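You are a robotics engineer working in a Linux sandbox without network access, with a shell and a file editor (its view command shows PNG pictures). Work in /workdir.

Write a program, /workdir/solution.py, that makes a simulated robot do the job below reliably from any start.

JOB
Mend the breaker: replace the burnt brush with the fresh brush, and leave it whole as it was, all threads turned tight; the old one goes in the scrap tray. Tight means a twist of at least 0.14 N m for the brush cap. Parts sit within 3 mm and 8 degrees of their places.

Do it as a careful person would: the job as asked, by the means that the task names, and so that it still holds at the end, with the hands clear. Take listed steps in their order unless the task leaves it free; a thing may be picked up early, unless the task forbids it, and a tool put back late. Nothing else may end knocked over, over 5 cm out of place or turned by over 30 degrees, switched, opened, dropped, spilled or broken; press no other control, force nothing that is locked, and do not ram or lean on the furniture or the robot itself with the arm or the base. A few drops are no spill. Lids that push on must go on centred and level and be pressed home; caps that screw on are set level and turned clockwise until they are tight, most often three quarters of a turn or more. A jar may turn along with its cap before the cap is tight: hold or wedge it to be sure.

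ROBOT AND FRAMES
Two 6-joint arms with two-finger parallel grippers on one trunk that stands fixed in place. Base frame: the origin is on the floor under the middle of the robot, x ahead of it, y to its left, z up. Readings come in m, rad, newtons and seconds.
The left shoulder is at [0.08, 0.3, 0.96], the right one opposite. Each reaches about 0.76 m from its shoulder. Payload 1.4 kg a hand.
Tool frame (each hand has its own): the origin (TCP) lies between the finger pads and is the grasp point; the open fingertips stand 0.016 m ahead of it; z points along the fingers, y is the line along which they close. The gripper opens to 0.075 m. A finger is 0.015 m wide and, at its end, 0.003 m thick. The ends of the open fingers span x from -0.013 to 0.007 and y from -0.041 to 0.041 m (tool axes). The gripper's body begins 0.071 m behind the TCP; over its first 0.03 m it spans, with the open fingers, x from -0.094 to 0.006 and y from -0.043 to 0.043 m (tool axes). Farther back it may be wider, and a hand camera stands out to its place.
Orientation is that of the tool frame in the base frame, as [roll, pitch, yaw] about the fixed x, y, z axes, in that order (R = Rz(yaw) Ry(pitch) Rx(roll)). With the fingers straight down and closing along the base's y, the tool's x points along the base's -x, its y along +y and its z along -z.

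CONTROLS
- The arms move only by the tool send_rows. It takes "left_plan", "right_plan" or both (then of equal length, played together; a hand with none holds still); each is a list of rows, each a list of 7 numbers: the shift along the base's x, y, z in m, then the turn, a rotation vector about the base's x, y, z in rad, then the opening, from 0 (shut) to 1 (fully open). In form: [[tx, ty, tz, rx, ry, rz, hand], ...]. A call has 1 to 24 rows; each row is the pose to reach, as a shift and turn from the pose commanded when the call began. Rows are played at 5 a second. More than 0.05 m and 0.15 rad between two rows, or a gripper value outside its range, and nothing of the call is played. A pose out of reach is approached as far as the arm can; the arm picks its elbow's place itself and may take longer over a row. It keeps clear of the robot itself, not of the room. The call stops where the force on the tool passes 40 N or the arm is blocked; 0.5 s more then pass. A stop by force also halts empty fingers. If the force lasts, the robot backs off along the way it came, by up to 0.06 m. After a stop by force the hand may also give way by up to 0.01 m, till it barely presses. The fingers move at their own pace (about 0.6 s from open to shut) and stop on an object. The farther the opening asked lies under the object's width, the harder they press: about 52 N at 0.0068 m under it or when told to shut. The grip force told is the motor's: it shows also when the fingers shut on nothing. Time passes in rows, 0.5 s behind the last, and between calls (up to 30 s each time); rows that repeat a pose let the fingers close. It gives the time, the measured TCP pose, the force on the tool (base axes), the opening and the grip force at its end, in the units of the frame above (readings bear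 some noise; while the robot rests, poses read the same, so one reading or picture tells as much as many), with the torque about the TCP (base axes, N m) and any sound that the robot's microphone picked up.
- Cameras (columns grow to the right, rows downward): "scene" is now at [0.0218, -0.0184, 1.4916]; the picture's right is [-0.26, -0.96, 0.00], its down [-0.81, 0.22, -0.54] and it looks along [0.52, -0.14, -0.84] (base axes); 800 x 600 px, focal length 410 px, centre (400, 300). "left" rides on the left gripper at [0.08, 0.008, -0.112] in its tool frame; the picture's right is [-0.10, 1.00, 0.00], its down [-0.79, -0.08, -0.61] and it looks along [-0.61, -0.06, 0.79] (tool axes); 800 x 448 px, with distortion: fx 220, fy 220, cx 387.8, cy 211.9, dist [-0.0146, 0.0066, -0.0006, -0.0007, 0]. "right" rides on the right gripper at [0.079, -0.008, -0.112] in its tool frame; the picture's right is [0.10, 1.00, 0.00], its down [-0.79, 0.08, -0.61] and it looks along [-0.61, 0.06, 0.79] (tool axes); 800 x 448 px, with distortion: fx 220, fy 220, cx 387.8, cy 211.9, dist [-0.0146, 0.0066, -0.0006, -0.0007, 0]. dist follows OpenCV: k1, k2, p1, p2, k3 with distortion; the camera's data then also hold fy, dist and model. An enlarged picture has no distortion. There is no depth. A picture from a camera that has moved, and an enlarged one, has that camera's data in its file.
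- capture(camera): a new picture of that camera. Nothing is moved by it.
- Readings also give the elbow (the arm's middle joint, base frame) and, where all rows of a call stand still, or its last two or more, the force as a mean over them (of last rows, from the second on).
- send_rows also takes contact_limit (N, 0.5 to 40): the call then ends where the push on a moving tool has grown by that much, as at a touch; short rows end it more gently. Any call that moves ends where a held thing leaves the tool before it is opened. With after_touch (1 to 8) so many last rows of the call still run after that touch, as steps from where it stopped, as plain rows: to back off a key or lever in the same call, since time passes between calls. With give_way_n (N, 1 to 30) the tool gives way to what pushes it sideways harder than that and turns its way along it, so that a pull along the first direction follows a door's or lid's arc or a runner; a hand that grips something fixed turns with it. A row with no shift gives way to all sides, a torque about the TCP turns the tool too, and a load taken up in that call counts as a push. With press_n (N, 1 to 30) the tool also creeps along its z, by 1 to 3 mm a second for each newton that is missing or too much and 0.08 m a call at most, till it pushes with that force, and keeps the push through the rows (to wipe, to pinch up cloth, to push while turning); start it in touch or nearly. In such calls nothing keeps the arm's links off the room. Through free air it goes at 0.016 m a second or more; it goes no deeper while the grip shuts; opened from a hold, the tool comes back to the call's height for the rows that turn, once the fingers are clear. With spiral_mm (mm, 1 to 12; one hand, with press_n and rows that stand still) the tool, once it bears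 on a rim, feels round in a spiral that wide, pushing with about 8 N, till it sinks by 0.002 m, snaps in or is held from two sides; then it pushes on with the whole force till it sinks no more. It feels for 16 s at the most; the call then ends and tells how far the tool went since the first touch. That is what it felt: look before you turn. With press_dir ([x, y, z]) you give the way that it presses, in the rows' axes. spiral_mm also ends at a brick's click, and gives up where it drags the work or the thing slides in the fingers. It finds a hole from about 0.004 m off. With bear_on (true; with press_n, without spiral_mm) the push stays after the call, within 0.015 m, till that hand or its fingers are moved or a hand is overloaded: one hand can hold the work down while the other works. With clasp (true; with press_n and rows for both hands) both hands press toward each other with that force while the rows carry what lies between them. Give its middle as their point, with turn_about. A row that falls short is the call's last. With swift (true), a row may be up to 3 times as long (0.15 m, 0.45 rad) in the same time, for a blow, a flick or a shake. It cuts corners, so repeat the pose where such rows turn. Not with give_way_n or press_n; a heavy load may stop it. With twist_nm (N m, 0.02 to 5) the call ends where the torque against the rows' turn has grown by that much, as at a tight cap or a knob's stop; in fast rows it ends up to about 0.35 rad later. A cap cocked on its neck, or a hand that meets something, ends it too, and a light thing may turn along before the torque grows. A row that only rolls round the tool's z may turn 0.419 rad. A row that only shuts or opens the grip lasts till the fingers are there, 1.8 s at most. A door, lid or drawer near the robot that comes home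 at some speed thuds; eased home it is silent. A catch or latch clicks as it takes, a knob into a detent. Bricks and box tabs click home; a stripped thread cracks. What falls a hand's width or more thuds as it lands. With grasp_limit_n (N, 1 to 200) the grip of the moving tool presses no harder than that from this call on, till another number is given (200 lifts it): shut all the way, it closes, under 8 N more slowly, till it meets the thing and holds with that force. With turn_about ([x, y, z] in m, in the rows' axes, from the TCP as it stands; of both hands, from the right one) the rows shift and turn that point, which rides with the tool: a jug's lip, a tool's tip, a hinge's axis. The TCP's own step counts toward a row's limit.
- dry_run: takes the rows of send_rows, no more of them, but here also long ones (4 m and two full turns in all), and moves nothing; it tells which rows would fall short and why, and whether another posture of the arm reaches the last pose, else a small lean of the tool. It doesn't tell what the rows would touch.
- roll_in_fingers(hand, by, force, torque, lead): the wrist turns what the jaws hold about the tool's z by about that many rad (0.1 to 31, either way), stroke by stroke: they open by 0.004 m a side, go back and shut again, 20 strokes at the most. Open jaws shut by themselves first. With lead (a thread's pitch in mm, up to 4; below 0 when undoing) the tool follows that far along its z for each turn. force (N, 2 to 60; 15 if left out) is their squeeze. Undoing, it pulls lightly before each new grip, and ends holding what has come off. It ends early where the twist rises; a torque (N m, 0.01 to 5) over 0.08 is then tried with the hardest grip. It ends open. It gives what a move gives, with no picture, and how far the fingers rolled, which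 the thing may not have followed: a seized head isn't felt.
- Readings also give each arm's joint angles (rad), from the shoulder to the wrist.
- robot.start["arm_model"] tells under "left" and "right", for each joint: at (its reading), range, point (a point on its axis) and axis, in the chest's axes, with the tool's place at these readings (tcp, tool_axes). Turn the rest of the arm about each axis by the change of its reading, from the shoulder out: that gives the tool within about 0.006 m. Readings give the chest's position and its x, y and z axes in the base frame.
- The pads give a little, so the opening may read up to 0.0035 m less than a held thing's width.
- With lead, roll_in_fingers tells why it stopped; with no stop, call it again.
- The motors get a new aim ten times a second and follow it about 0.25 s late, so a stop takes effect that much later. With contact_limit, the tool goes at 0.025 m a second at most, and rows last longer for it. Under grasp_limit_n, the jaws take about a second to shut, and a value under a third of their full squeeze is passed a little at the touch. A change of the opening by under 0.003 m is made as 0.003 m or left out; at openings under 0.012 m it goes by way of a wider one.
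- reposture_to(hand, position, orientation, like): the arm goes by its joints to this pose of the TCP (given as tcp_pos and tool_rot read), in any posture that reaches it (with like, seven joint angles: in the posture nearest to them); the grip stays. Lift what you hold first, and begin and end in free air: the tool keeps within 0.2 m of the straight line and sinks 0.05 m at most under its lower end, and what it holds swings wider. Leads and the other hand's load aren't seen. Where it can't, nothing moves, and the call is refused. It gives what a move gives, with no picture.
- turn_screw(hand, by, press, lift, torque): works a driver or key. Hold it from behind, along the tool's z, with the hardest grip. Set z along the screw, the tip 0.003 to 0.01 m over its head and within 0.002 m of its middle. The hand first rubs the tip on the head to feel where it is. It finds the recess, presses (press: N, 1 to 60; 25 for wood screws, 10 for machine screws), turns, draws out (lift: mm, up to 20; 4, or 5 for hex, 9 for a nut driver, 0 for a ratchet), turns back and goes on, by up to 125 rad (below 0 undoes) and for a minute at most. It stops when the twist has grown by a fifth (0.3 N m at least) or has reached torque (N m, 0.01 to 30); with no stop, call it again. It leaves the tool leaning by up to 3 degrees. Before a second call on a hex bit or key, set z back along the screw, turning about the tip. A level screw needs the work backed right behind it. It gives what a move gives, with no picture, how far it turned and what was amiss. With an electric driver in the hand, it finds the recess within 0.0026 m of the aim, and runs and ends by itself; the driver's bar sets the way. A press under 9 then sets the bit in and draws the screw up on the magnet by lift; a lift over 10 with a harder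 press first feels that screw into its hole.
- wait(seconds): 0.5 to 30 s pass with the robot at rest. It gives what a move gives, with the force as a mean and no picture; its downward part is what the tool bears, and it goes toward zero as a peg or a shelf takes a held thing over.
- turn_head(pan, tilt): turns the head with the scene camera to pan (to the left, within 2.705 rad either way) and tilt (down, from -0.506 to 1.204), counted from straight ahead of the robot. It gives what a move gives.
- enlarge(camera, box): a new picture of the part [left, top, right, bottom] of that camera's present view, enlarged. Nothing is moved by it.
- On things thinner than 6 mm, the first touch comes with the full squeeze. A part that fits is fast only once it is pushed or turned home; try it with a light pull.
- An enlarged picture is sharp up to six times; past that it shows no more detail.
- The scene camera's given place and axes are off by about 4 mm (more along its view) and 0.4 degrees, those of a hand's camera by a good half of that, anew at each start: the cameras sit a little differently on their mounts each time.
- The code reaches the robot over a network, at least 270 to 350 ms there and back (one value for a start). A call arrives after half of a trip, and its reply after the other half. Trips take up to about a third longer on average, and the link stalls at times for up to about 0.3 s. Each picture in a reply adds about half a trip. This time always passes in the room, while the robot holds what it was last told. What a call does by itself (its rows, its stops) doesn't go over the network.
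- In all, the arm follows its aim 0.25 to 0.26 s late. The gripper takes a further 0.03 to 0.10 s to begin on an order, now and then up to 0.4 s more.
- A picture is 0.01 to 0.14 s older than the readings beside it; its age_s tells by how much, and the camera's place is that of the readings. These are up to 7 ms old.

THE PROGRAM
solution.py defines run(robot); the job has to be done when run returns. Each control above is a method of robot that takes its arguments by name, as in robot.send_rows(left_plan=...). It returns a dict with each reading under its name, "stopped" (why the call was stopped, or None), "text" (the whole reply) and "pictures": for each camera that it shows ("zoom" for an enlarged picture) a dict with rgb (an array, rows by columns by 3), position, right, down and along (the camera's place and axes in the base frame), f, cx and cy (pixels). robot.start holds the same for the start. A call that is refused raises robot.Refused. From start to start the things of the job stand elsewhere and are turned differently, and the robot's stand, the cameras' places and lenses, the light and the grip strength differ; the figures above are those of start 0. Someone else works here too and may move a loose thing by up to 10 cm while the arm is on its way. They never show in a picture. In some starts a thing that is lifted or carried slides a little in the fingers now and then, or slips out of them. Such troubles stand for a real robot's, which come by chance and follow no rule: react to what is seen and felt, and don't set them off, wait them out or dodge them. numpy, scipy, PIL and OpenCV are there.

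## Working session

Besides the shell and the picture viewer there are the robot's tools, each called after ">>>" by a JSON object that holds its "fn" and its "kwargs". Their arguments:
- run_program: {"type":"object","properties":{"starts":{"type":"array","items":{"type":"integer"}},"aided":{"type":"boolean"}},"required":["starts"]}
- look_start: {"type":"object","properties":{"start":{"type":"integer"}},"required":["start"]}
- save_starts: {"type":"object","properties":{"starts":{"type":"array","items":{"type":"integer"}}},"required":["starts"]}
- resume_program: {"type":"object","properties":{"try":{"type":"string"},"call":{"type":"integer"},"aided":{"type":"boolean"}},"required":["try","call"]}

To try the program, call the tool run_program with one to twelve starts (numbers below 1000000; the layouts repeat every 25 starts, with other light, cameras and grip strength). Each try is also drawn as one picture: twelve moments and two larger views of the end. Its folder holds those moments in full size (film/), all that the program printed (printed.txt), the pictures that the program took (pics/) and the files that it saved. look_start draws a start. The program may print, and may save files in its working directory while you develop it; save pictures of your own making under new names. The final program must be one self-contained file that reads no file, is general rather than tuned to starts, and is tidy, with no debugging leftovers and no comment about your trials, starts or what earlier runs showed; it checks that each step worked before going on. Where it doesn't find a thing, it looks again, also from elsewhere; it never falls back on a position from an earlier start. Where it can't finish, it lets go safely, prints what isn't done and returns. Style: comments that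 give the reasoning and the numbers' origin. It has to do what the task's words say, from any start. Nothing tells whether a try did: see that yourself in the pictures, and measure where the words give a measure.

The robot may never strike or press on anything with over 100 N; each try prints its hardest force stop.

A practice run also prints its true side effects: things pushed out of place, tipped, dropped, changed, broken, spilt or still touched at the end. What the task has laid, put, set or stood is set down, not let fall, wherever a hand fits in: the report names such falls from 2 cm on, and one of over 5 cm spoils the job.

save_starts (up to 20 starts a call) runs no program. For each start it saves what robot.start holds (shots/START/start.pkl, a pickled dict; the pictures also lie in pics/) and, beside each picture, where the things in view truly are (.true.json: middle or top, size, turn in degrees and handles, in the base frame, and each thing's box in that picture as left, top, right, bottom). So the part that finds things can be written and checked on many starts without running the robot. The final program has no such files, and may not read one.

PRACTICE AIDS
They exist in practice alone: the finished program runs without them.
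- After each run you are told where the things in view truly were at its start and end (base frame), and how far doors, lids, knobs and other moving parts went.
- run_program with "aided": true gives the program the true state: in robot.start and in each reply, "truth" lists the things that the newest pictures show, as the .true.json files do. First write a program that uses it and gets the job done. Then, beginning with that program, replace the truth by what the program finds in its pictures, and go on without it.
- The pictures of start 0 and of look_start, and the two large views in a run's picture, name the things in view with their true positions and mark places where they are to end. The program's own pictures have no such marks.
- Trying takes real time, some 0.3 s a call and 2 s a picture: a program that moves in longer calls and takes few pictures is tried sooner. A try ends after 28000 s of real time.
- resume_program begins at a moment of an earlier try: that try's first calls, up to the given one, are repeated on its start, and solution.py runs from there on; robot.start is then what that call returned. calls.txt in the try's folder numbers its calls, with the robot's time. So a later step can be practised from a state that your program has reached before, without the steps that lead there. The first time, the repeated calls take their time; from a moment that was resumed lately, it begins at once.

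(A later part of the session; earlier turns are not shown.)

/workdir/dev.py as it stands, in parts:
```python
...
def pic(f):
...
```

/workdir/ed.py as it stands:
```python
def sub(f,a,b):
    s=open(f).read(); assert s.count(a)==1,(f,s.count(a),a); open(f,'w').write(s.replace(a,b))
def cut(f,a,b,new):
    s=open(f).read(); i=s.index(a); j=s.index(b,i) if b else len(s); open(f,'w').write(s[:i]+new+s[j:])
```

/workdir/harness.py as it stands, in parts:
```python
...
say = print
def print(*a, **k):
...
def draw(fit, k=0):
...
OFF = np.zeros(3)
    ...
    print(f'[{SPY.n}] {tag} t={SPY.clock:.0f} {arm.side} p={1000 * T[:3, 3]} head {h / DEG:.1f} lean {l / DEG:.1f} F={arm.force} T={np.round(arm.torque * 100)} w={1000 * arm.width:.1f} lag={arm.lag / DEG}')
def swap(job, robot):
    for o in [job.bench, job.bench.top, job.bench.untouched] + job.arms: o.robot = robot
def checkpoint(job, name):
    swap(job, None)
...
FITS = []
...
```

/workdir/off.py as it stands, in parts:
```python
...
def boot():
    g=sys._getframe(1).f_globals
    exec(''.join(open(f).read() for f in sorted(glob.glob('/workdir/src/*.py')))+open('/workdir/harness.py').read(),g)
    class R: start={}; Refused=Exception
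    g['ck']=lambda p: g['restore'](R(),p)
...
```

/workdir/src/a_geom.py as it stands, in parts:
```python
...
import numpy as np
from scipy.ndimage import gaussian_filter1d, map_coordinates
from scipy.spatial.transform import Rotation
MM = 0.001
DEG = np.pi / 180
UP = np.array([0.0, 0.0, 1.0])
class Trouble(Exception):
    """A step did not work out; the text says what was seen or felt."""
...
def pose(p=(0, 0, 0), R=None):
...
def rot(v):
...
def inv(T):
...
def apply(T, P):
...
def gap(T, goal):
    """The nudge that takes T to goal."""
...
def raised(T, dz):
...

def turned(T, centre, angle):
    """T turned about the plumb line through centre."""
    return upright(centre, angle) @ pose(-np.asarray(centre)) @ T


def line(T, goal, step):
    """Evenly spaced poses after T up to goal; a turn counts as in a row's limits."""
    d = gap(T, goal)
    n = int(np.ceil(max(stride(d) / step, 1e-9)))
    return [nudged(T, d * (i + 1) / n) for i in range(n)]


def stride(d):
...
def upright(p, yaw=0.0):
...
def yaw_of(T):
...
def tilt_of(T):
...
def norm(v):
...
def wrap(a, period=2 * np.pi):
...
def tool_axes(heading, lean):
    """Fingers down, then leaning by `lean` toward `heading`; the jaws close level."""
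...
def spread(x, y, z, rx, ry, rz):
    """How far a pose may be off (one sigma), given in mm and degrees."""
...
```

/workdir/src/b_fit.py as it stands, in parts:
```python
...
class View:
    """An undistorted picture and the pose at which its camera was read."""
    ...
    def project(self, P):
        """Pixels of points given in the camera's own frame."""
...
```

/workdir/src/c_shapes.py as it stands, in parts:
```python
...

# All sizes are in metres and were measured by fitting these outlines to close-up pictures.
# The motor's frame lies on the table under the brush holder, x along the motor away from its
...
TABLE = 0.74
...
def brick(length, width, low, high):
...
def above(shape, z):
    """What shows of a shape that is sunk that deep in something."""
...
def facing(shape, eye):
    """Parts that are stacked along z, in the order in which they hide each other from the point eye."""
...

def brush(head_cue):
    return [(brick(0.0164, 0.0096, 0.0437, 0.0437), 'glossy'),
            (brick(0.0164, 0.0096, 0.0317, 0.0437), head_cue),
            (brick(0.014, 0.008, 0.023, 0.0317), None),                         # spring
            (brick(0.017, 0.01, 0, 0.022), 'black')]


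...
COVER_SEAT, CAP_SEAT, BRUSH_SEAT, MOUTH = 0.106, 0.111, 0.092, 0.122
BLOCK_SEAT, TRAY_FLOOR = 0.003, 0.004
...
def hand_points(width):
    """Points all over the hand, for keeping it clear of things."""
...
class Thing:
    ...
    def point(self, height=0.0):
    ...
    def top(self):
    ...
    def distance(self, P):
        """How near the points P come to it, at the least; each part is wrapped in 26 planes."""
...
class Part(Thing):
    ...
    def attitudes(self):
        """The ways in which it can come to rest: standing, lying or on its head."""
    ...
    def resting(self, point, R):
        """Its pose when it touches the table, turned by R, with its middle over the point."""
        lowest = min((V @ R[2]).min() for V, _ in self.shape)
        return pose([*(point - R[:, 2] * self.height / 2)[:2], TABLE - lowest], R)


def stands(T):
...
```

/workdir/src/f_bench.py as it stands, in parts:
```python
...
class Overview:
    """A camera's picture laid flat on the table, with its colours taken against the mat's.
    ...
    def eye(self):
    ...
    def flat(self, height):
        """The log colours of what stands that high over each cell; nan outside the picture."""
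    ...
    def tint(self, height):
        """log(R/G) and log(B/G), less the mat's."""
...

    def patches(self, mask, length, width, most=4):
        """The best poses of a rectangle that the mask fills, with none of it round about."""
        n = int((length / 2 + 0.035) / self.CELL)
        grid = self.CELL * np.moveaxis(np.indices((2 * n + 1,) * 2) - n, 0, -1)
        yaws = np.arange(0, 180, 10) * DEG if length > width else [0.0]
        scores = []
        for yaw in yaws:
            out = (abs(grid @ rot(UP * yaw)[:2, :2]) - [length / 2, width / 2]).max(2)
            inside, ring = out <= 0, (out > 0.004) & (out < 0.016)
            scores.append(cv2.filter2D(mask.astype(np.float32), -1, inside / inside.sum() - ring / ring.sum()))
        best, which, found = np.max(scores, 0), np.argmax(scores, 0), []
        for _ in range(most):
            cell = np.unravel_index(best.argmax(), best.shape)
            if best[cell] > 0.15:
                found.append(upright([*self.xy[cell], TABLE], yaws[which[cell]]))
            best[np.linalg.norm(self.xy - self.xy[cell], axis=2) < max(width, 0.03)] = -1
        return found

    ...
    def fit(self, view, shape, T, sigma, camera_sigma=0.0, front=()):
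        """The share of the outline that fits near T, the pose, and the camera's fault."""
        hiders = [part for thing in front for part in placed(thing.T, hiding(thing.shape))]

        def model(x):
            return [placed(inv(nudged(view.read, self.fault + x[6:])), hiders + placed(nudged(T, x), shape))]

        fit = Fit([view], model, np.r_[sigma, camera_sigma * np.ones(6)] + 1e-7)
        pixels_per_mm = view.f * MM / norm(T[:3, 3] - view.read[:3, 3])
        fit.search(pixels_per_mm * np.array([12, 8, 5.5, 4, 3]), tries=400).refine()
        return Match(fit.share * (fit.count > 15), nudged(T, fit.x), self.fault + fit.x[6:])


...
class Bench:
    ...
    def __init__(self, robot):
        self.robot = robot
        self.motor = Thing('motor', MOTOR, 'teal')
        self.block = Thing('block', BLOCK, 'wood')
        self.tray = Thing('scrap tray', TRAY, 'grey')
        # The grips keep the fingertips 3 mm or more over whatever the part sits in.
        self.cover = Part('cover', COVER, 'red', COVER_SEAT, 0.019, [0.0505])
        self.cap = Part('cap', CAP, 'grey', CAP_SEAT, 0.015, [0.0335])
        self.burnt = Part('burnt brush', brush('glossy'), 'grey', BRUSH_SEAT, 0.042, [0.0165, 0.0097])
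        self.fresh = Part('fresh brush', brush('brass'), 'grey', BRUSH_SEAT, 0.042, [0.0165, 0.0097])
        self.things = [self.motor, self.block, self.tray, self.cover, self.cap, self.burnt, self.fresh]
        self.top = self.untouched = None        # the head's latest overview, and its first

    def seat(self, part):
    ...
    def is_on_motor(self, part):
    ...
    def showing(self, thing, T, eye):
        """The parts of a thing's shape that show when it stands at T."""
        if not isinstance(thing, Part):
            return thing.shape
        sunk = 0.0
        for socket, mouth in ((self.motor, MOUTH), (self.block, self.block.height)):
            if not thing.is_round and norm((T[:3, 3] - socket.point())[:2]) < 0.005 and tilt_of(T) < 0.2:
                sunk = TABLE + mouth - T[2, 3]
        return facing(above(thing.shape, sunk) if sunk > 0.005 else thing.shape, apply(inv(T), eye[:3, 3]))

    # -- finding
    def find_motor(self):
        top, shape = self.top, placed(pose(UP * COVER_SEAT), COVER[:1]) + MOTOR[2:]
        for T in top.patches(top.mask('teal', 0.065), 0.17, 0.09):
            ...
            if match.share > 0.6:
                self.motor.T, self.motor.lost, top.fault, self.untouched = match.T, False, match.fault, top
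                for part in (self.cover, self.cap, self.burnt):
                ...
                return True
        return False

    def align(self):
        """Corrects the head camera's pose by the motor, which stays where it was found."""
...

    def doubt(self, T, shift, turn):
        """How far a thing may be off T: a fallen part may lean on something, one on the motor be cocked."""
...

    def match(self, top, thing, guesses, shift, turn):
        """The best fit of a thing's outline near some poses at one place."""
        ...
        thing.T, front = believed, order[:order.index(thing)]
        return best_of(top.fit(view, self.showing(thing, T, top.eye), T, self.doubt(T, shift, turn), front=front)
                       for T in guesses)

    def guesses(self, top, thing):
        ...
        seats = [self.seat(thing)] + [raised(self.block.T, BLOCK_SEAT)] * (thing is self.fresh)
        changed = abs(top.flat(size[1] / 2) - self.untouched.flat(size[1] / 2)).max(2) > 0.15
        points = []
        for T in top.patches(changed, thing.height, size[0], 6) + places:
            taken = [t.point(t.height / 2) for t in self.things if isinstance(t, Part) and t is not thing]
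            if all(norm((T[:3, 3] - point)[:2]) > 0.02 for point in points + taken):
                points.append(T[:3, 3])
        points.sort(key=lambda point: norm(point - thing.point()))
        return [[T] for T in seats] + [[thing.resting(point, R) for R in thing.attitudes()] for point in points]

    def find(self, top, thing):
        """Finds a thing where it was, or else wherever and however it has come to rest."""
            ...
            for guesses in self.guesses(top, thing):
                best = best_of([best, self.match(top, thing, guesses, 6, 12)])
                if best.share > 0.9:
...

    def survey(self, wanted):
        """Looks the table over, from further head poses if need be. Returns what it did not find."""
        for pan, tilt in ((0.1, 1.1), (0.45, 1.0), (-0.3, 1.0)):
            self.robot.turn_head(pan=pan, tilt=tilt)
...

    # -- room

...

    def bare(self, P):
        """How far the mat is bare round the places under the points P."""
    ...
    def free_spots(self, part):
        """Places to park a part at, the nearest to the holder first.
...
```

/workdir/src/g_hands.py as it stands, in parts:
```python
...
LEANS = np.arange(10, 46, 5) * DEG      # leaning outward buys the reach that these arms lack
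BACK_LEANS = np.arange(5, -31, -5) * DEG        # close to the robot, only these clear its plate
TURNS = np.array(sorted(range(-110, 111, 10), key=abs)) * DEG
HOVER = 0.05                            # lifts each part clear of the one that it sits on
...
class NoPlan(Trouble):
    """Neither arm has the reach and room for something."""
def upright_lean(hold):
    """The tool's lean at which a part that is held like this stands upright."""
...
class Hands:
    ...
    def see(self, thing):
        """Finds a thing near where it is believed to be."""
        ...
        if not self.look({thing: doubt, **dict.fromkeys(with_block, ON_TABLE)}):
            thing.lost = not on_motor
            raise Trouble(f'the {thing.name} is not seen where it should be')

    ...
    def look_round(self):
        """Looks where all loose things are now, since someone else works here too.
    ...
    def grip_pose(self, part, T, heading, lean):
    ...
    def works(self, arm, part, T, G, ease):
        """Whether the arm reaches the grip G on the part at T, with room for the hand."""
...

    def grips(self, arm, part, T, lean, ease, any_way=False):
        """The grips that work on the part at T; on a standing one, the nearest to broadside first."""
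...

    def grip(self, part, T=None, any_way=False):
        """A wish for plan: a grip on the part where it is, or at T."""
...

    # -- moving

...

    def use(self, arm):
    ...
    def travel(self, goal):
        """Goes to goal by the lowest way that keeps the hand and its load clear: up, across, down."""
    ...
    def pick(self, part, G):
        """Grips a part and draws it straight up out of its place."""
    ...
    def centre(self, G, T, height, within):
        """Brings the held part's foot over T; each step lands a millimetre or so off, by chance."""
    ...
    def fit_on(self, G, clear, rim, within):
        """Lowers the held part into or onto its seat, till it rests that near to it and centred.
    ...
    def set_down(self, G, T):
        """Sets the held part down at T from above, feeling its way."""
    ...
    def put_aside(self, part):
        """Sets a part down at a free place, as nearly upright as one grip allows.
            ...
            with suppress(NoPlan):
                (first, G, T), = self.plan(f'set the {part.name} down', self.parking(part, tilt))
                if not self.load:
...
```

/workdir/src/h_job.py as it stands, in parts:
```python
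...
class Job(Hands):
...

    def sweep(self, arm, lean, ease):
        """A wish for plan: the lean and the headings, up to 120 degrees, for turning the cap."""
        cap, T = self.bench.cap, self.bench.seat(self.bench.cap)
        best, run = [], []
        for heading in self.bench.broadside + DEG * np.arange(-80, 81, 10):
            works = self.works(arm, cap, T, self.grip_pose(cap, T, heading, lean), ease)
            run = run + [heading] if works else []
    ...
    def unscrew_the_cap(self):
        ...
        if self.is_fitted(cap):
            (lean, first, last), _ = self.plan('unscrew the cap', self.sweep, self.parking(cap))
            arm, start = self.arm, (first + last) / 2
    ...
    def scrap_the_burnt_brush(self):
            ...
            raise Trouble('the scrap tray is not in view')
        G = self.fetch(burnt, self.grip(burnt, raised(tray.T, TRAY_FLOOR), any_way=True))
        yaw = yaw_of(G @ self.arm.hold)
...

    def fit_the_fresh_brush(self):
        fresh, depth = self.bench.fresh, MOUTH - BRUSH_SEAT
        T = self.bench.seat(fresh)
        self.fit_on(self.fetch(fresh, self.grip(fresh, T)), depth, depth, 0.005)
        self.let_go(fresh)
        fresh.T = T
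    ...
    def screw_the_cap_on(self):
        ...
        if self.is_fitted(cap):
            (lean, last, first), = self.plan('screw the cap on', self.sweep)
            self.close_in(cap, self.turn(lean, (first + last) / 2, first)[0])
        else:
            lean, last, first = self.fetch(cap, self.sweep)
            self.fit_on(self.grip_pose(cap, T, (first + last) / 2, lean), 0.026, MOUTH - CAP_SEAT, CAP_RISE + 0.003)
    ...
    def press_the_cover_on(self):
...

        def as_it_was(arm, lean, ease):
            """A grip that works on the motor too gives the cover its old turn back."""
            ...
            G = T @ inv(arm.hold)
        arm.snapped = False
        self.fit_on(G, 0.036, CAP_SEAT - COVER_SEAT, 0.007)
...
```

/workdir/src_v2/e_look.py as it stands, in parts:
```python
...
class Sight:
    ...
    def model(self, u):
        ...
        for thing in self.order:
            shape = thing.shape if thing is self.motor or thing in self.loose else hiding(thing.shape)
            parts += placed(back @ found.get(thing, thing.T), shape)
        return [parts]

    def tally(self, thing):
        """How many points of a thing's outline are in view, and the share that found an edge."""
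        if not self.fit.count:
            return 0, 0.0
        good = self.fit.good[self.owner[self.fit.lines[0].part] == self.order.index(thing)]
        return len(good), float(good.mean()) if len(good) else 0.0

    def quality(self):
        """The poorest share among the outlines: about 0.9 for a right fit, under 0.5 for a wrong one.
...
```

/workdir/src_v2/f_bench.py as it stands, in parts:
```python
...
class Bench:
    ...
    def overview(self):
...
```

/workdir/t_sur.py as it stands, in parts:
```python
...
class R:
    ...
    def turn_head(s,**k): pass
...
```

```bash
cd /workdir && cat > t9.py <<'E'
from off import *
boot()
class Fake:
    def __init__(s,f): s.f=f
    def capture(s,camera): return {'pictures':{camera:pic(s.f)}}
def over(d,n,fault): return Overview(Fake(f'runs/{d}/pics/{n:03d}_scene.png'),'scene',fault)
out=[]
for s,n,name,p in ((301,201,'cap',(0.278,0.0)),(313,201,'cap',(0.279,0.174)),(313,355,'fresh',(0.433,-0.074)),(309,304,'fresh',(0.477,-0.238))):
    d=f'037_start{s}'; job=ck(f'{d}/ck_take_the_cover_off.pkl'); b=job.bench; top=over(d,n,b.top.fault); thing=getattr(b,name)
    size=np.ptp(thing.corners,axis=0)[:2]; h=size[1]/2
    a,u=top.flat(h),b.untouched.flat(h); diff=abs(a-u).max(2); changed=diff>0.15
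    img=np.nan_to_num(np.exp(a)-12).clip(0,255).astype(np.uint8)
    m=np.dstack([np.nan_to_num(diff*600).clip(0,255).astype(np.uint8)]*3); m[changed,0]=255
    def cell(p): c=(np.array(p[:2])-top.CORNER)/top.CELL; return int(c[1]),int(c[0])
    for T in top.patches(changed,thing.height,size[0],6): cv2.circle(m,cell(T[:3,3]),8,(0,255,0),1)
    cv2.circle(m,cell(p),12,(0,128,255),1)
    out.append(np.hstack([cv2.convertScaleAbs(img,alpha=1.6)[:180,40:400][::-1,::-1],m[:180,40:400][::-1,::-1]]))
Image.fromarray(cv2.resize(np.vstack(out),None,fx=1.8,fy=1.8)).save('tmp.png')
E
python t9.py; python sheet.py tmp1.png 2 640 runs/037_start313/fit_0195_find.jpg runs/037_start313/fit_0329_find.jpg runs/037_start304/fit_0292_find.jpg runs/037_start309/fit_0238_find.jpg
```

```text
(no output)
```

View /workdir/tmp.png

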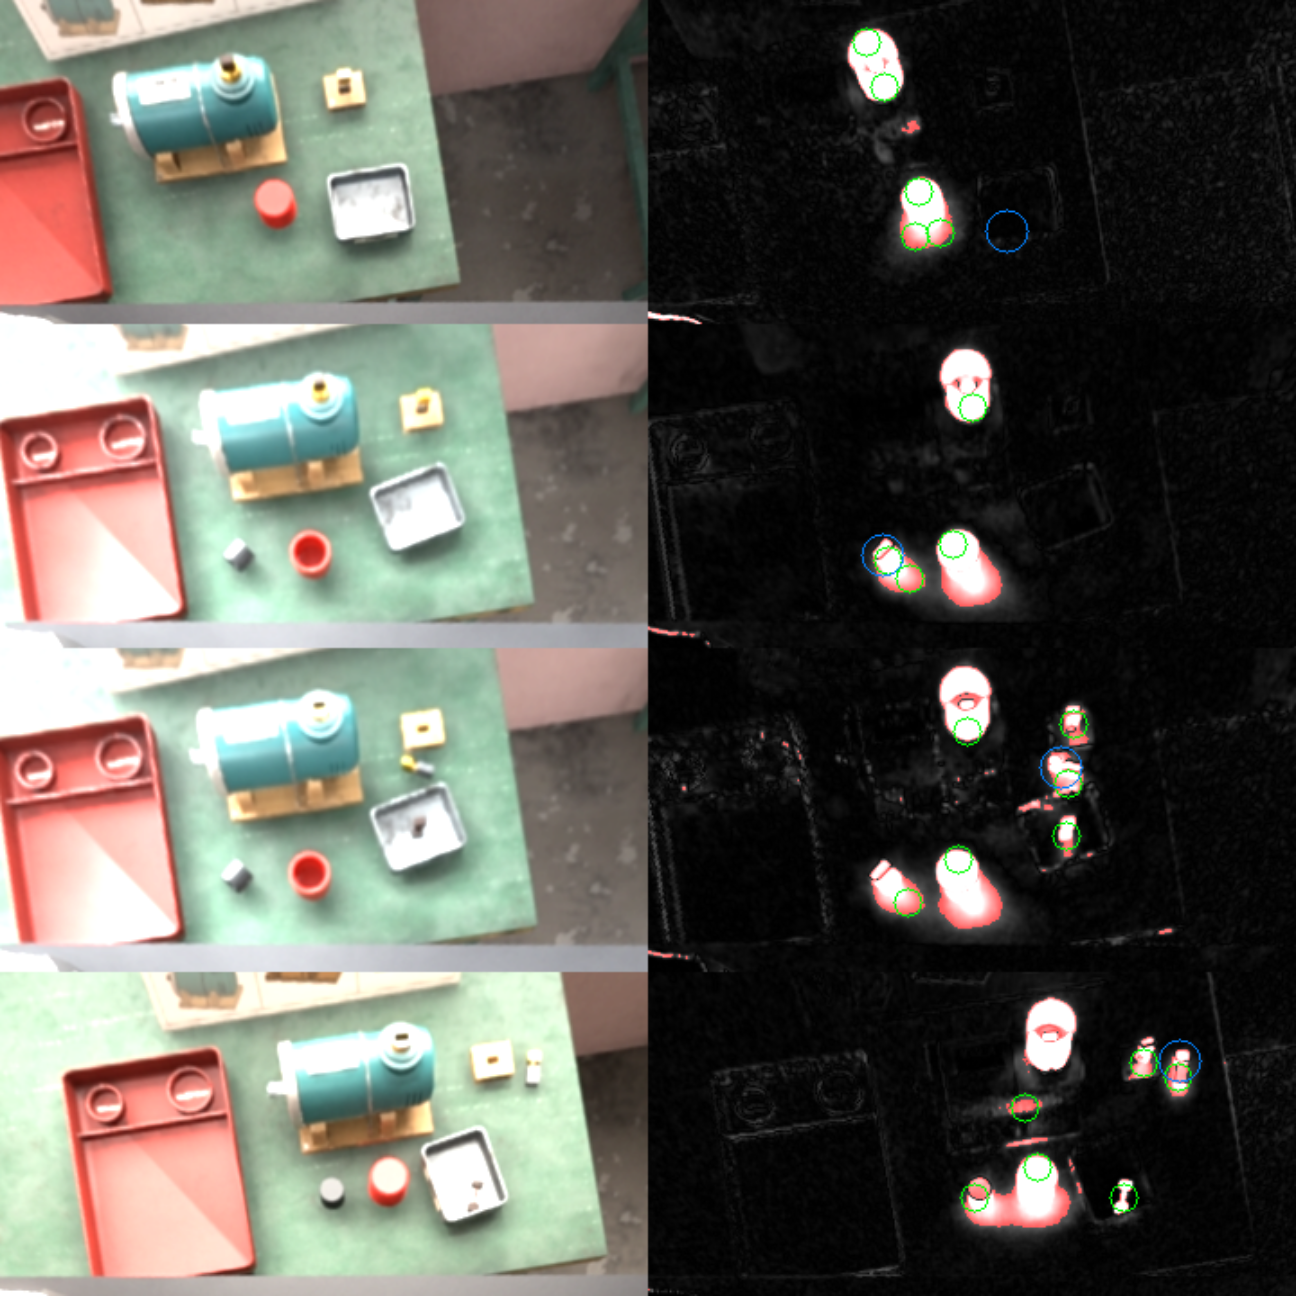

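View /workdir/tmp1.png

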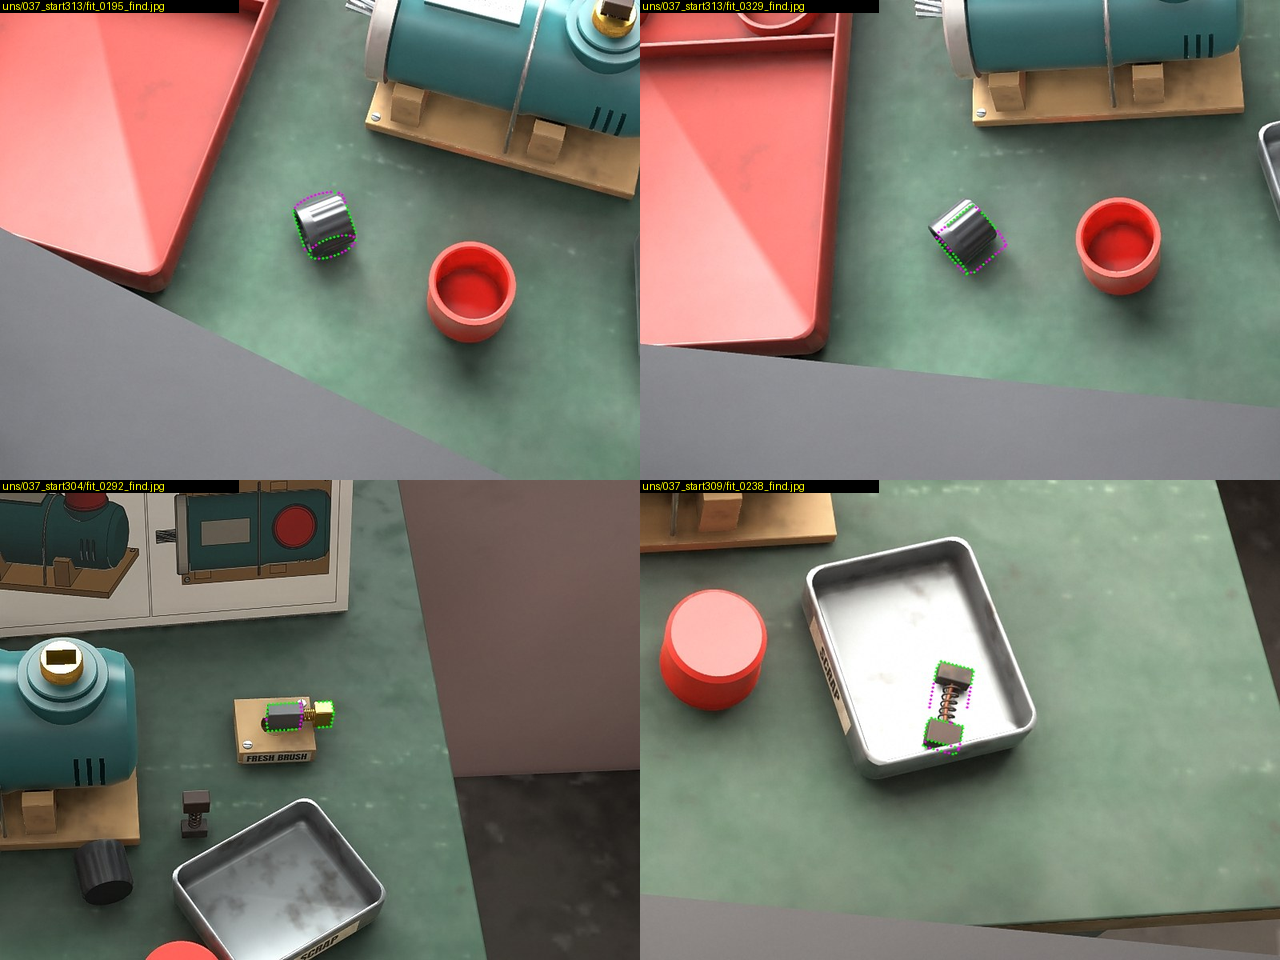

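```bash
cd /workdir && rm -rf src_v3 && cp -r src src_v3 && cp harness.py harness_v3.py && python - <<'E'
from ed import *
f='src/a_geom.py'
cut(f,'def turned(T, centre, angle):','def line(','''def spun(T, centre, n):
    """T in n even turns about the plumb line through centre."""
    return [upright(centre, 2 * np.pi * k / n) @ pose(-centre) @ T for k in range(n)]


''')
f='src/g_hands.py'
sub(f,"BACK_LEANS = np.arange(5, -31, -5) * DEG        # close to the robot, only these clear its plate","BACK_LEANS = np.arange(5, -36, -5) * DEG        # close to the robot, only these clear its plate")
cut(f,'    def grips(self, arm, part, T, lean, ease, any_way=False):','    # -- moving','''    def grips(self, part, ease):
        """The arms and grips that work on a part, the least lean first; a change of arms counts as 10 degrees."""
        T, broadside, leans = part.T, self.bench.broadside, [*LEANS, *BACK_LEANS]
        if abs(T[2, 2]) < 0.7:
            headings = np.arctan2(T[1, 2], T[0, 2]) + np.array([np.pi, 0.0])
        elif part.is_round:
            headings = broadside + TURNS
        else:
            # A brush is taken by its edges, and by its faces only where nothing else will do.
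            quarters = np.array([0, 1, -1] if ease < 0.5 else [0]) * np.pi / 2
            headings = broadside + wrap(yaw_of(T) + np.pi / 2 - broadside, np.pi) + quarters
        for arm, lean in sorted(product(self.arms, leans),
                                key=lambda pair: leans.index(pair[1]) + 2.1 * (pair[0] is not self.arm)):
            poses = (self.grip_pose(part, T, heading, lean) for heading in headings)
            yield from islice(((arm, G) for G in poses if self.works(arm, part, T, G, ease)), 3)

    def placing(self, part, poses):
        """A wish for plan: the tool's pose that puts the part at one of these, as near broadside as can be."""
        sideways = rot(UP * self.bench.broadside)[:, 1]

        def wish(arm, hold, ease):
            tools = sorted((T @ inv(hold) for T in poses), key=lambda G: -G[:3, 1] @ sideways)
            return next((G for G in tools if self.works(arm, part, G @ hold, G, ease)), None)
        return wish

    def parking(self, part, tilt=0.0):
        """A wish for plan: the tool's pose and the part's at a free place, at that tilt."""
        bench, hand, spots = self.bench, hand_points(part.gape), self.bench.free_spots(part)

        def wish(arm, hold, ease):
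            lean = upright_lean(hold) - np.sign(upright_lean(hold)) * tilt
            ways = [tool_axes(bench.broadside + turn, lean) @ hold[:3, :3] for turn in TURNS]
            # A lying part is stood up most easily when its top points away from the robot.
            ways.sort(key=lambda R: -round(R[0, 2]))
            for spot, R in product(spots if abs(lean) < 51 * DEG else [], ways):
                T = part.resting(spot, R)
                G = T @ inv(hold)
                points = apply(G, hand)
                if (bench.bare(points[points[:, 2] < TABLE + 0.045]) > 0.008 * ease
                        and self.works(arm, part, T, G, ease)):
                    return G, T
            return None
        return wish

    def plan(self, task, part, *wishes):
        """Takes the arm and the grip on a part with which all wishes are met; returns the grip and their answers.

        A wish is called with the arm, the part's pose in its hand, and the ease that is asked for.
        """
        for ease in (1.0, 0.6, 0.3):
            for arm, G in [(self.arm, self.arm.T)] if self.load else self.grips(part, ease):
                answers = (wish(arm, inv(G) @ part.T, ease) for wish in wishes)
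                answers = list(takewhile(lambda answer: answer is not None, answers))
                if len(answers) == len(wishes):
                    print('plan', task, arm.side, leaning(G), ease, leaning(answers[0]))
                    is_sure = arm.knows_itself      # till then its reach may be misjudged by 2 cm
                    self.use(arm)
                    return (G, *answers) if is_sure else self.plan(task, part, *wishes)
        raise NoPlan(f'no arm has the reach and room to {task}')

    def fetch(self, part, task, wish):
        """Gets a part into a hand that can then meet the wish, and returns the wish's answer.

        A part that has fallen over, or stands awkwardly, is first set down better elsewhere.
        """
        for _ in range(4):
            if part.lost:
                raise Trouble(f'the {part.name} is not in view')
            with suppress(NoPlan):
                G, answer = self.plan(task, part, wish)
                if not self.load:
                    self.pick(part, G)
                return answer
            self.put_aside(part)
            self.look_round()
        raise NoPlan(f'no arm has the reach and room to {task}')

''')
sub(f,"(first, G, T), = self.plan(f'set the {part.name} down', self.parking(part, tilt))","first, (G, T) = self.plan(f'set the {part.name} down', part, self.parking(part, tilt))")
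f='src/h_job.py'
sub(f,'''    def sweep(self, arm, lean, ease):
        """A wish for plan: the lean and the headings, up to 120 degrees, for turning the cap."""
        cap, T = self.bench.cap, self.bench.seat(self.bench.cap)
        best, run = [], []
        for heading in self.bench.broadside + DEG * np.arange(-80, 81, 10):
''','''    def sweep(self, arm, hold, ease):
        """A wish for plan: the lean and the headings, up to 120 degrees, for turning the cap."""
        cap, T, lean = self.bench.cap, self.bench.seat(self.bench.cap), upright_lean(hold)
        best, run = [], []
        for heading in self.bench.broadside + DEG * np.arange(-80, 81, 10) if abs(lean) < 50 * DEG else []:
''')
sub(f,"(lean, first, last), _ = self.plan('unscrew the cap', self.sweep, self.parking(cap))","_, (lean, first, last), _ = self.plan('unscrew the cap', cap, self.sweep, self.parking(cap))")
cut(f,"        G = self.fetch(burnt, self.grip(burnt, raised(tray.T, TRAY_FLOOR), any_way=True))","    def fit_the_fresh_brush",'''        middle = tray.point()
        rest = burnt.resting(middle + UP * TRAY_FLOOR, np.eye(3) if stands(burnt.T) else burnt.T[:3, :3])
        G = self.fetch(burnt, 'scrap the burnt brush', self.placing(burnt, spun(rest, middle, 36)))
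        T = min(spun(rest, middle, 36), key=lambda T: stride(gap(T, G @ self.arm.hold)))
        self.travel(raised(self.over(G, T), HOVER))
        self.see(tray)
        self.set_down(G, pose(tray.point() - middle) @ T)

''')
sub(f,"        self.fit_on(self.fetch(fresh, self.grip(fresh, T)), depth, depth, 0.005)\n","""        G = self.fetch(fresh, 'fit the fresh brush', self.placing(fresh, spun(T, T[:3, 3], 2)))
        self.fit_on(G, depth, depth, 0.005)
""")
sub(f,"(lean, last, first), = self.plan('screw the cap on', self.sweep)","_, (lean, last, first) = self.plan('screw the cap on', cap, self.sweep)")
sub(f,"self.fetch(cap, self.sweep)","self.fetch(cap, 'screw the cap on', self.sweep)")
cut(f,"        def as_it_was(arm, lean, ease):","        arm.snapped = False",'''        def as_it_was(arm, hold, ease):
            """The cover gets its old turn back, unless that is hard to reach."""
            return self.placing(cover, [T] if ease > 0.5 else spun(T, T[:3, 3], 36))(arm, hold, ease)

        G = self.fetch(cover, 'put the cover on', as_it_was)
        arm = self.arm
''')
f='src/c_shapes.py'
sub(f,'''def brush(head_cue):
''','''def brush(head_cue, carbon):
''')
sub(f,'''            (brick(0.014, 0.008, 0.023, 0.0317), None),                         # spring
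            (brick(0.017, 0.01, 0, 0.022), 'black')]''','''            (brick(0.014, 0.008, carbon + MM, 0.0317), None),                   # spring
            (brick(0.017, 0.01, 0, carbon), 'black')]''')
sub(f,'''        """Its pose when it touches the table, turned by R, with its middle over the point."""
        lowest = min((V @ R[2]).min() for V, _ in self.shape)
        return pose([*(point - R[:, 2] * self.height / 2)[:2], TABLE - lowest], R)''','''        """Its pose when it is turned by R and rests on the point, with its middle over it."""
        lowest = min((V @ R[2]).min() for V, _ in self.shape)
        return pose([*(point - R[:, 2] * self.height / 2)[:2], point[2] - lowest], R)''')
sub('src/f_bench.py',"brush('glossy')","brush('glossy', 0.01)")
sub('src/f_bench.py',"brush('brass')","brush('brass', 0.022)")
open('harness.py','a').write('''def leaning(T):
    if isinstance(T, tuple): T = T[0]
    if np.ndim(T) < 2: return round(T / DEG)
    h = np.arctan2(-T[0, 1], T[1, 1]); return f'h{h / DEG:.0f}/l{np.arctan2(T[:3, 2] @ [np.cos(h), np.sin(h), 0], -T[2, 2]) / DEG:.0f}'
''')
E
grep -n "turned(" src/*.py; python - <<'E'
from PIL import Image
im=Image.open('/workdir/runs/037_start304/fit_0292_find.jpg'); a=im.crop((190,350,310,470)).resize((600,600),Image.BICUBIC)
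im=Image.open('/workdir/runs/037_start309/fit_0238_find.jpg'); b=im.crop((320,215,460,355)).resize((600,600),Image.BICUBIC)
o=Image.new('RGB',(1200,600)); o.paste(a,(0,0)); o.paste(b,(600,0)); o.save('/workdir/tmp.png')
E
```

```text
(no output)
```

View /workdir/tmp.png

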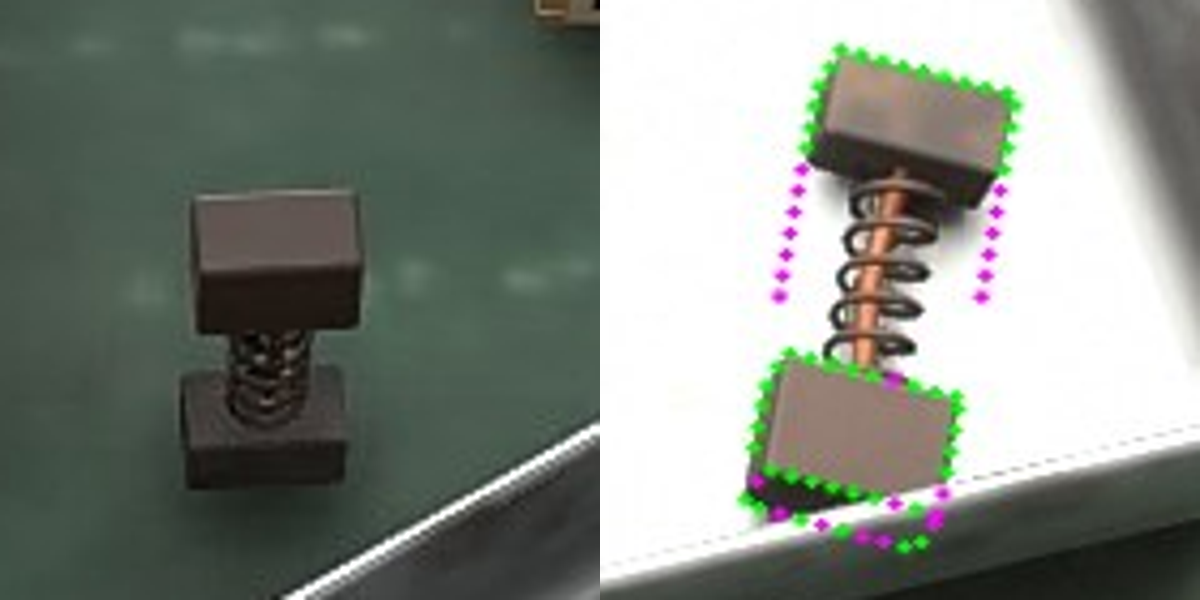

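```bash
cd /workdir && python - <<'E'
from ed import *
f='src/f_bench.py'
sub(f,"brush('glossy', 0.01)","brush('glossy', 0.009)")
sub(f,'''    def patches(self, mask''','''    def changes(self, before, height):
        """Where it differs from an earlier overview; shadows, which keep the colour, hardly count."""
        return ((abs(self.tint(height) - before.tint(height)).max(2) > 0.09)
                | (abs(self.flat(height) - before.flat(height)).max(2) > 0.6))

    def patches(self, mask''')
sub(f,"fit.share * (fit.count > 15)","fit.share * (fit.count > 25)")
sub(f,"        self.top = self.untouched = None        # the head's latest overview, and its first","        self.top = self.known = None        # the head's latest overview, and the last with nothing amiss")
sub(f,"self.motor.T, self.motor.lost, top.fault, self.untouched = match.T, False, match.fault, top","self.motor.T, self.motor.lost, top.fault, self.known = match.T, False, match.fault, top")
cut(f,"    def doubt(self, T, shift, turn):","    def match(self",'''    def doubt(self, thing, T, shift, turn):
        """How far a thing may be off T: a fallen part may lean on something, a cap or cover sit cocked."""
        if not stands(T):
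            return spread(shift, shift, 2, 4, 4, turn)
        if T[2, 3] > TABLE + 0.05:
            return spread(1, 1, 3, 3, 3, 2) if thing.is_round else spread(0.7, 0.7, 1, 1, 1, 2)
        return spread(shift, shift, 0, 0, 0, turn)

    def floor(self, point):
        """The point on the table, or on the block or in the tray if they stand there."""
        heights = [h for t, h in ((self.block, self.block.height), (self.tray, TRAY_FLOOR)) if t.distance(point) < MM]
        return point + UP * max(heights, default=0.0)

''')
sub(f,"self.doubt(T, shift, turn), front=front)\n                       for T in guesses)","self.doubt(thing, T, shift, turn),\n                               front=front) for T in guesses)")
sub(f,'''        changed = abs(top.flat(size[1] / 2) - self.untouched.flat(size[1] / 2)).max(2) > 0.15
        points = []
        for T in top.patches(changed, thing.height, size[0], 6) + places:
''','''        points = []
        for T in top.patches(top.changes(self.known, size[1] / 2), thing.height, size[0], 6) + places:
''')
sub(f,"[[thing.resting(point, R) for R in thing.attitudes()] for point in points]","[[thing.resting(self.floor(p), R) for R in thing.attitudes()] for p in points]")
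cut(f,"        for pan, tilt in ((0.1, 1.1)","    # -- room",'''        for k, (pan, tilt) in enumerate(((0.1, 1.1), (0.45, 1.0), (-0.3, 1.0))):
            self.robot.turn_head(pan=pan, tilt=tilt)
            self.top = Overview(self.robot, 'scene', self.top.fault if self.top else np.zeros(6))
            if self.find_motor() if self.motor.lost else self.align():
                wanted = [t for t in wanted if not (self.is_on_motor(t) or self.find(self.top, t))]
                if not wanted:
                    self.known = self.known if k else self.top
                    break
        if self.motor.lost:
            raise Trouble('the motor is not in view')
        return wanted

''')
s=open('harness.py').read().replace('untouched','known'); open('harness.py','w').write(s)
sub('harness.py',"def swap(job, robot):\n","def swap(job, robot):\n    if not hasattr(job.bench, 'known'): job.bench.known = job.bench.__dict__.pop('unt' + 'ouched')\n")
E
cat > t9.py <<'E'
from off import *
boot()
class Fake:
    def __init__(s,f): s.f=f
    def capture(s,camera): return {'pictures':{camera:pic(s.f)}}
def over(d,n,fault): return Overview(Fake(f'runs/{d}/pics/{n:03d}_scene.png'),'scene',fault)
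out=[]
for s,n,n0,name,p in ((313,201,62,'cap',(0.279,0.174)),(313,355,305,'fresh',(0.433,-0.074)),(309,304,277,'fresh',(0.477,-0.238)),(304,228,200,'burnt',(0.41,-0.03))):
    d=f'037_start{s}'; job=ck(f'{d}/ck_take_the_cover_off.pkl'); b=job.bench; top=over(d,n,b.top.fault); thing=getattr(b,name); kn=over(d,n0,b.top.fault)
    size=np.ptp(thing.corners,axis=0)[:2]; h=size[1]/2
    a=top.flat(h); changed=top.changes(kn,h)
    img=np.nan_to_num(np.exp(a)-12).clip(0,255).astype(np.uint8)
    m=img.copy(); m[changed]=255,0,255
    def cell(p): c=(np.array(p[:2])-top.CORNER)/top.CELL; return int(c[1]),int(c[0])
    for T in top.patches(changed,thing.height,size[0],6): cv2.circle(m,cell(T[:3,3]),8,(0,255,0),1)
    out.append(np.hstack([img[:150,70:340][::-1,::-1],m[:150,70:340][::-1,::-1]]))
Image.fromarray(cv2.resize(np.vstack(out),None,fx=1.8,fy=1.8)).save('tmp.png')
# the lying cap in its close-up
d='037_start313'; job=ck(f'{d}/ck_take_the_cover_off.pkl'); b=job.bench; top=over(d,201,b.top.fault)
for n in range(202,217):
    f=f'runs/{d}/pics/{n}_zoom.png'
    if not os.path.exists(f): continue
    v=View(pic(f)); P=np.array([0.279,0.174,TABLE])+OFF*[1,1,0]; uv=v.project(apply(inv(v.read),P))
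    if norm(uv-v.size/2)<50:
        ims=[]
        for R in b.cap.attitudes():
            T=b.cap.resting(P,R); m=top.fit(v,b.showing(b.cap,T,top.eye),T,b.doubt(b.cap,T,6,12)); say(n,round(m.share,2),FITS[0].count,(FITS[0].x[:6]*[1e3,1e3,1e3,57,57,57]).round())
            u=uv.astype(int); ims.append(cv2.resize(draw(FITS[0])[u[1]-90:u[1]+60,u[0]-75:u[0]+75],None,fx=1.7,fy=1.7))
        Image.fromarray(np.vstack([np.hstack(ims[:5]),np.hstack(ims[5:])])).save('tmp1.png'); break
E
python t9.py
```

```text
207 0.54 34 [-0. -3. -0. -0. -0. -1.]
207 0.35 29 [-9. -8. -1.  0.  1.  0.]
207 0.0 19 [-9. -7. -1.  4.  0.  6.]
207 0.43 30 [ -7. -10.  -1.  -0.  -0.  -2.]
207 0.0 20 [-8. -4. -0. -0. -1. -1.]
207 0.55 35 [ 1.  1. -0.  1. -1. -2.]
207 0.4 28 [-0. -5. -0.  1.  0. 13.]
207 0.56 35 [-5. -5. -0. -2. -2.  5.]
207 0.0 15 [-4. -4. -0. -0. -2. -8.]
207 0.46 30 [-1. -2. -0. -3.  2.  2.]
```

View /workdir/tmp.png

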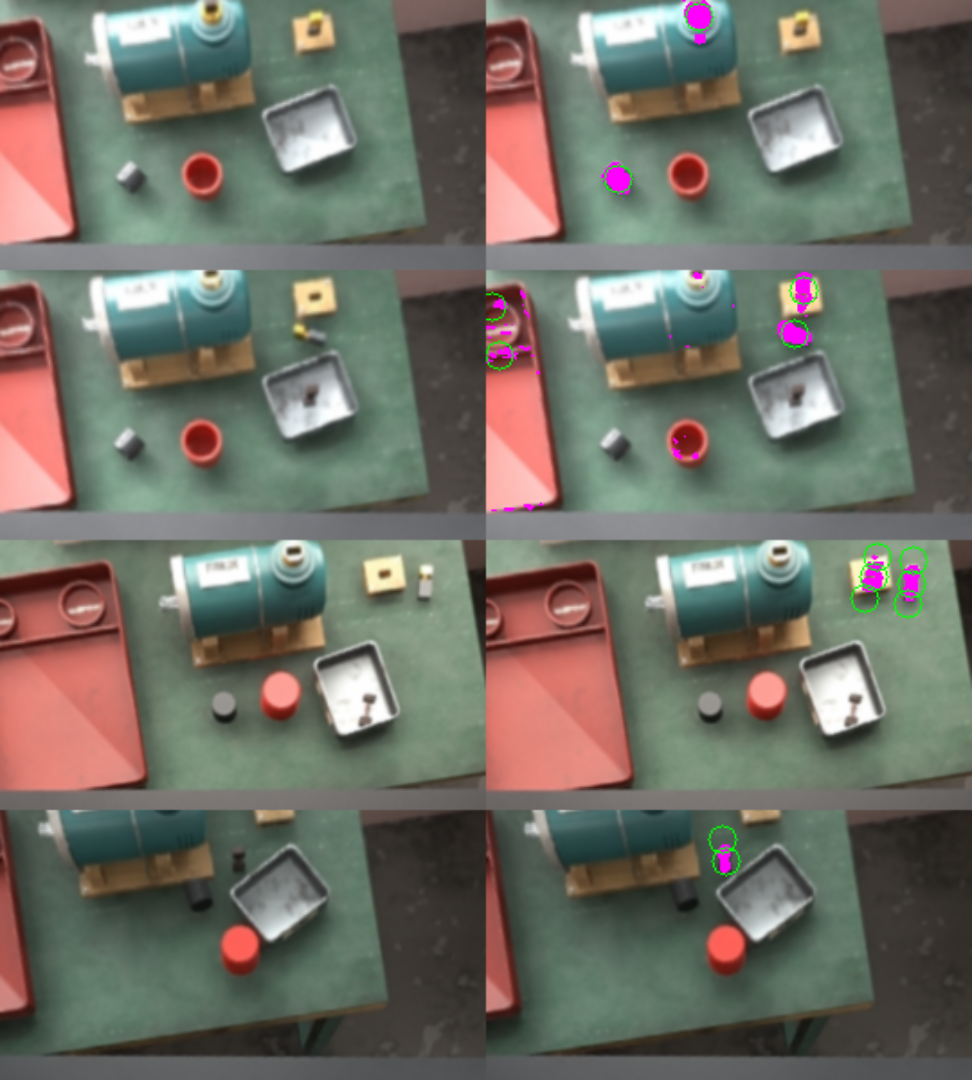

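View /workdir/tmp1.png

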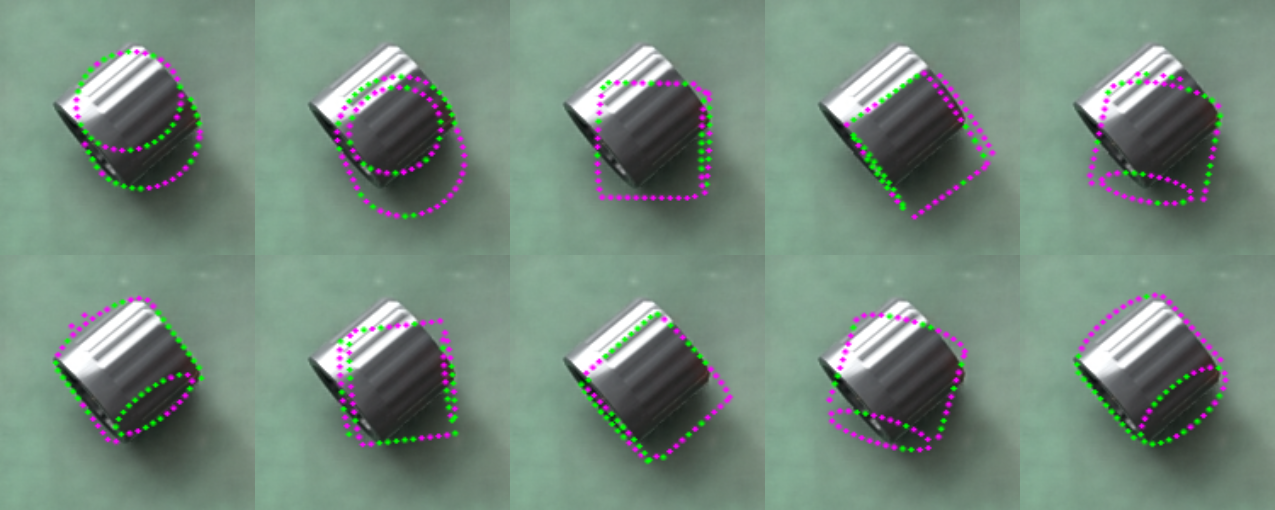

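```bash
cd /workdir && python - <<'E'
from ed import *
f='src/f_bench.py'
cut(f,"    def changes(self, before, height):","    def patches(",'''    def changes(self, before, height, area):
        """The middles of the spots, of about that area, that differ from an earlier overview.

        Shadows keep the colour, so only a great change in brightness counts.
        """
        mask = ((abs(self.tint(height) - before.tint(height)).max(2) > 0.09)
                | (abs(self.flat(height) - before.flat(height)).max(2) > 0.6))
        labels, count = label(binary_opening(binary_closing(mask)))
        spots = [self.xy[labels == k + 1] for k in range(count)]
        spots = [xy for xy in spots if len(xy) * self.CELL ** 2 > area / 6]
        spots.sort(key=lambda xy: abs(np.log(len(xy) * self.CELL ** 2 / area)))
        return [np.r_[xy.mean(0), TABLE] for xy in spots[:5]]

''')
sub(f,'''        points = []
        for T in top.patches(top.changes(self.known, size[1] / 2), thing.height, size[0], 6) + places:
            taken = [t.point(t.height / 2) for t in self.things if isinstance(t, Part) and t is not thing]
            if all(norm((T[:3, 3] - point)[:2]) > 0.02 for point in points + taken):
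                points.append(T[:3, 3])
        points.sort(key=lambda point: norm(point - thing.point()))
''','''        taken = [t.point(t.height / 2) for t in self.things if isinstance(t, Part) and t is not thing]
        points = []
        for point in top.changes(self.known, size[1] / 2, size[0] * thing.height) + [T[:3, 3] for T in places]:
            if all(norm((point - other)[:2]) > 0.015 for other in points + taken):
                points.append(point)
''')
sub(f,'''        if not isinstance(thing, Part):
            return thing.shape
        sunk = 0.0
        for socket, mouth in ((self.motor, MOUTH), (self.block, self.block.height)):
            if not thing.is_round and norm((T[:3, 3] - socket.point())[:2]) < 0.005 and tilt_of(T) < 0.2:
                sunk = TABLE + mouth - T[2, 3]
        return facing(above(thing.shape, sunk) if sunk > 0.005 else thing.shape, apply(inv(T), eye[:3, 3]))
''','''        shape = thing.shape
        if not isinstance(thing, Part):
            return shape
        if not stands(T):       # its sides then catch the light from above
            shape = [(V, 'glossy' if cue == 'black' else cue) for V, cue in shape]
        elif not thing.is_round:
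            for socket, mouth in ((self.motor, MOUTH), (self.block, self.block.height)):
                sunk = TABLE + mouth - T[2, 3]
                if norm((T[:3, 3] - socket.point())[:2]) < 0.005 and sunk > 0.005:
                    shape = above(shape, sunk)
        return facing(shape, apply(inv(T), eye[:3, 3]))
''')
sub(f,"self.match(top, thing, guesses, 6, 12)","self.match(top, thing, guesses, 5, 12)")
sub('src/a_geom.py',"from scipy.ndimage import gaussian_filter1d, map_coordinates","from scipy.ndimage import binary_closing, binary_opening, gaussian_filter1d, label, map_coordinates")
sub('src/g_hands.py',"thing.lost = not on_motor","thing.lost = True")
s=open('t9.py').read()
s=s.replace("changed=top.changes(kn,h)","pts=top.changes(kn,h,size[0]*thing.height); say(s,name,[(1000*(q[:2]-OFF[:2])).round() for q in pts],p)").replace("; m[changed]=255,0,255","").replace("for T in top.patches(changed,thing.height,size[0],6): cv2.circle(m,cell(T[:3,3]),8,(0,255,0),1)","pass").replace("T,6,12","T,5,12")
open('t9.py','w').write(s)
E
python t9.py
```

```text
313 cap [array([279., 173.]), array([505.,  60.]), array([538.,  67.]), array([473.,  58.])] (0.279, 0.174)
313 fresh [array([395., 440.]), array([497., -85.]), array([438., -72.]), array([408., 334.]), array([426., 452.])] (0.433, -0.074)
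309 fresh [array([ 477., -238.]), array([ 485., -185.])] (0.477, -0.238)
304 burnt [array([577., 122.]), array([465.,  18.])] (0.41, -0.03)
207 0.52 33 [-0. -3. -0. -0. -0. -1.]
207 0.52 43 [-2. -2. -0. -4. -2. -1.]
207 0.0 24 [-4. -3. -0. -1. -0. -4.]
207 0.56 39 [-2. -3. -0.  0.  0.  4.]
207 0.4 27 [-4. -2. -0. -0. -2. -6.]
207 0.49 32 [-1. -1. -0. -1.  1. -2.]
207 0.39 28 [-2. -4. -0. -0.  0.  9.]
207 0.74 46 [-1. -2. -0. -0. -0.  3.]
207 0.0 24 [-3. -4. -0. -0. -1.  6.]
207 0.49 32 [-1. -2. -0. -3.  2.  3.]
```

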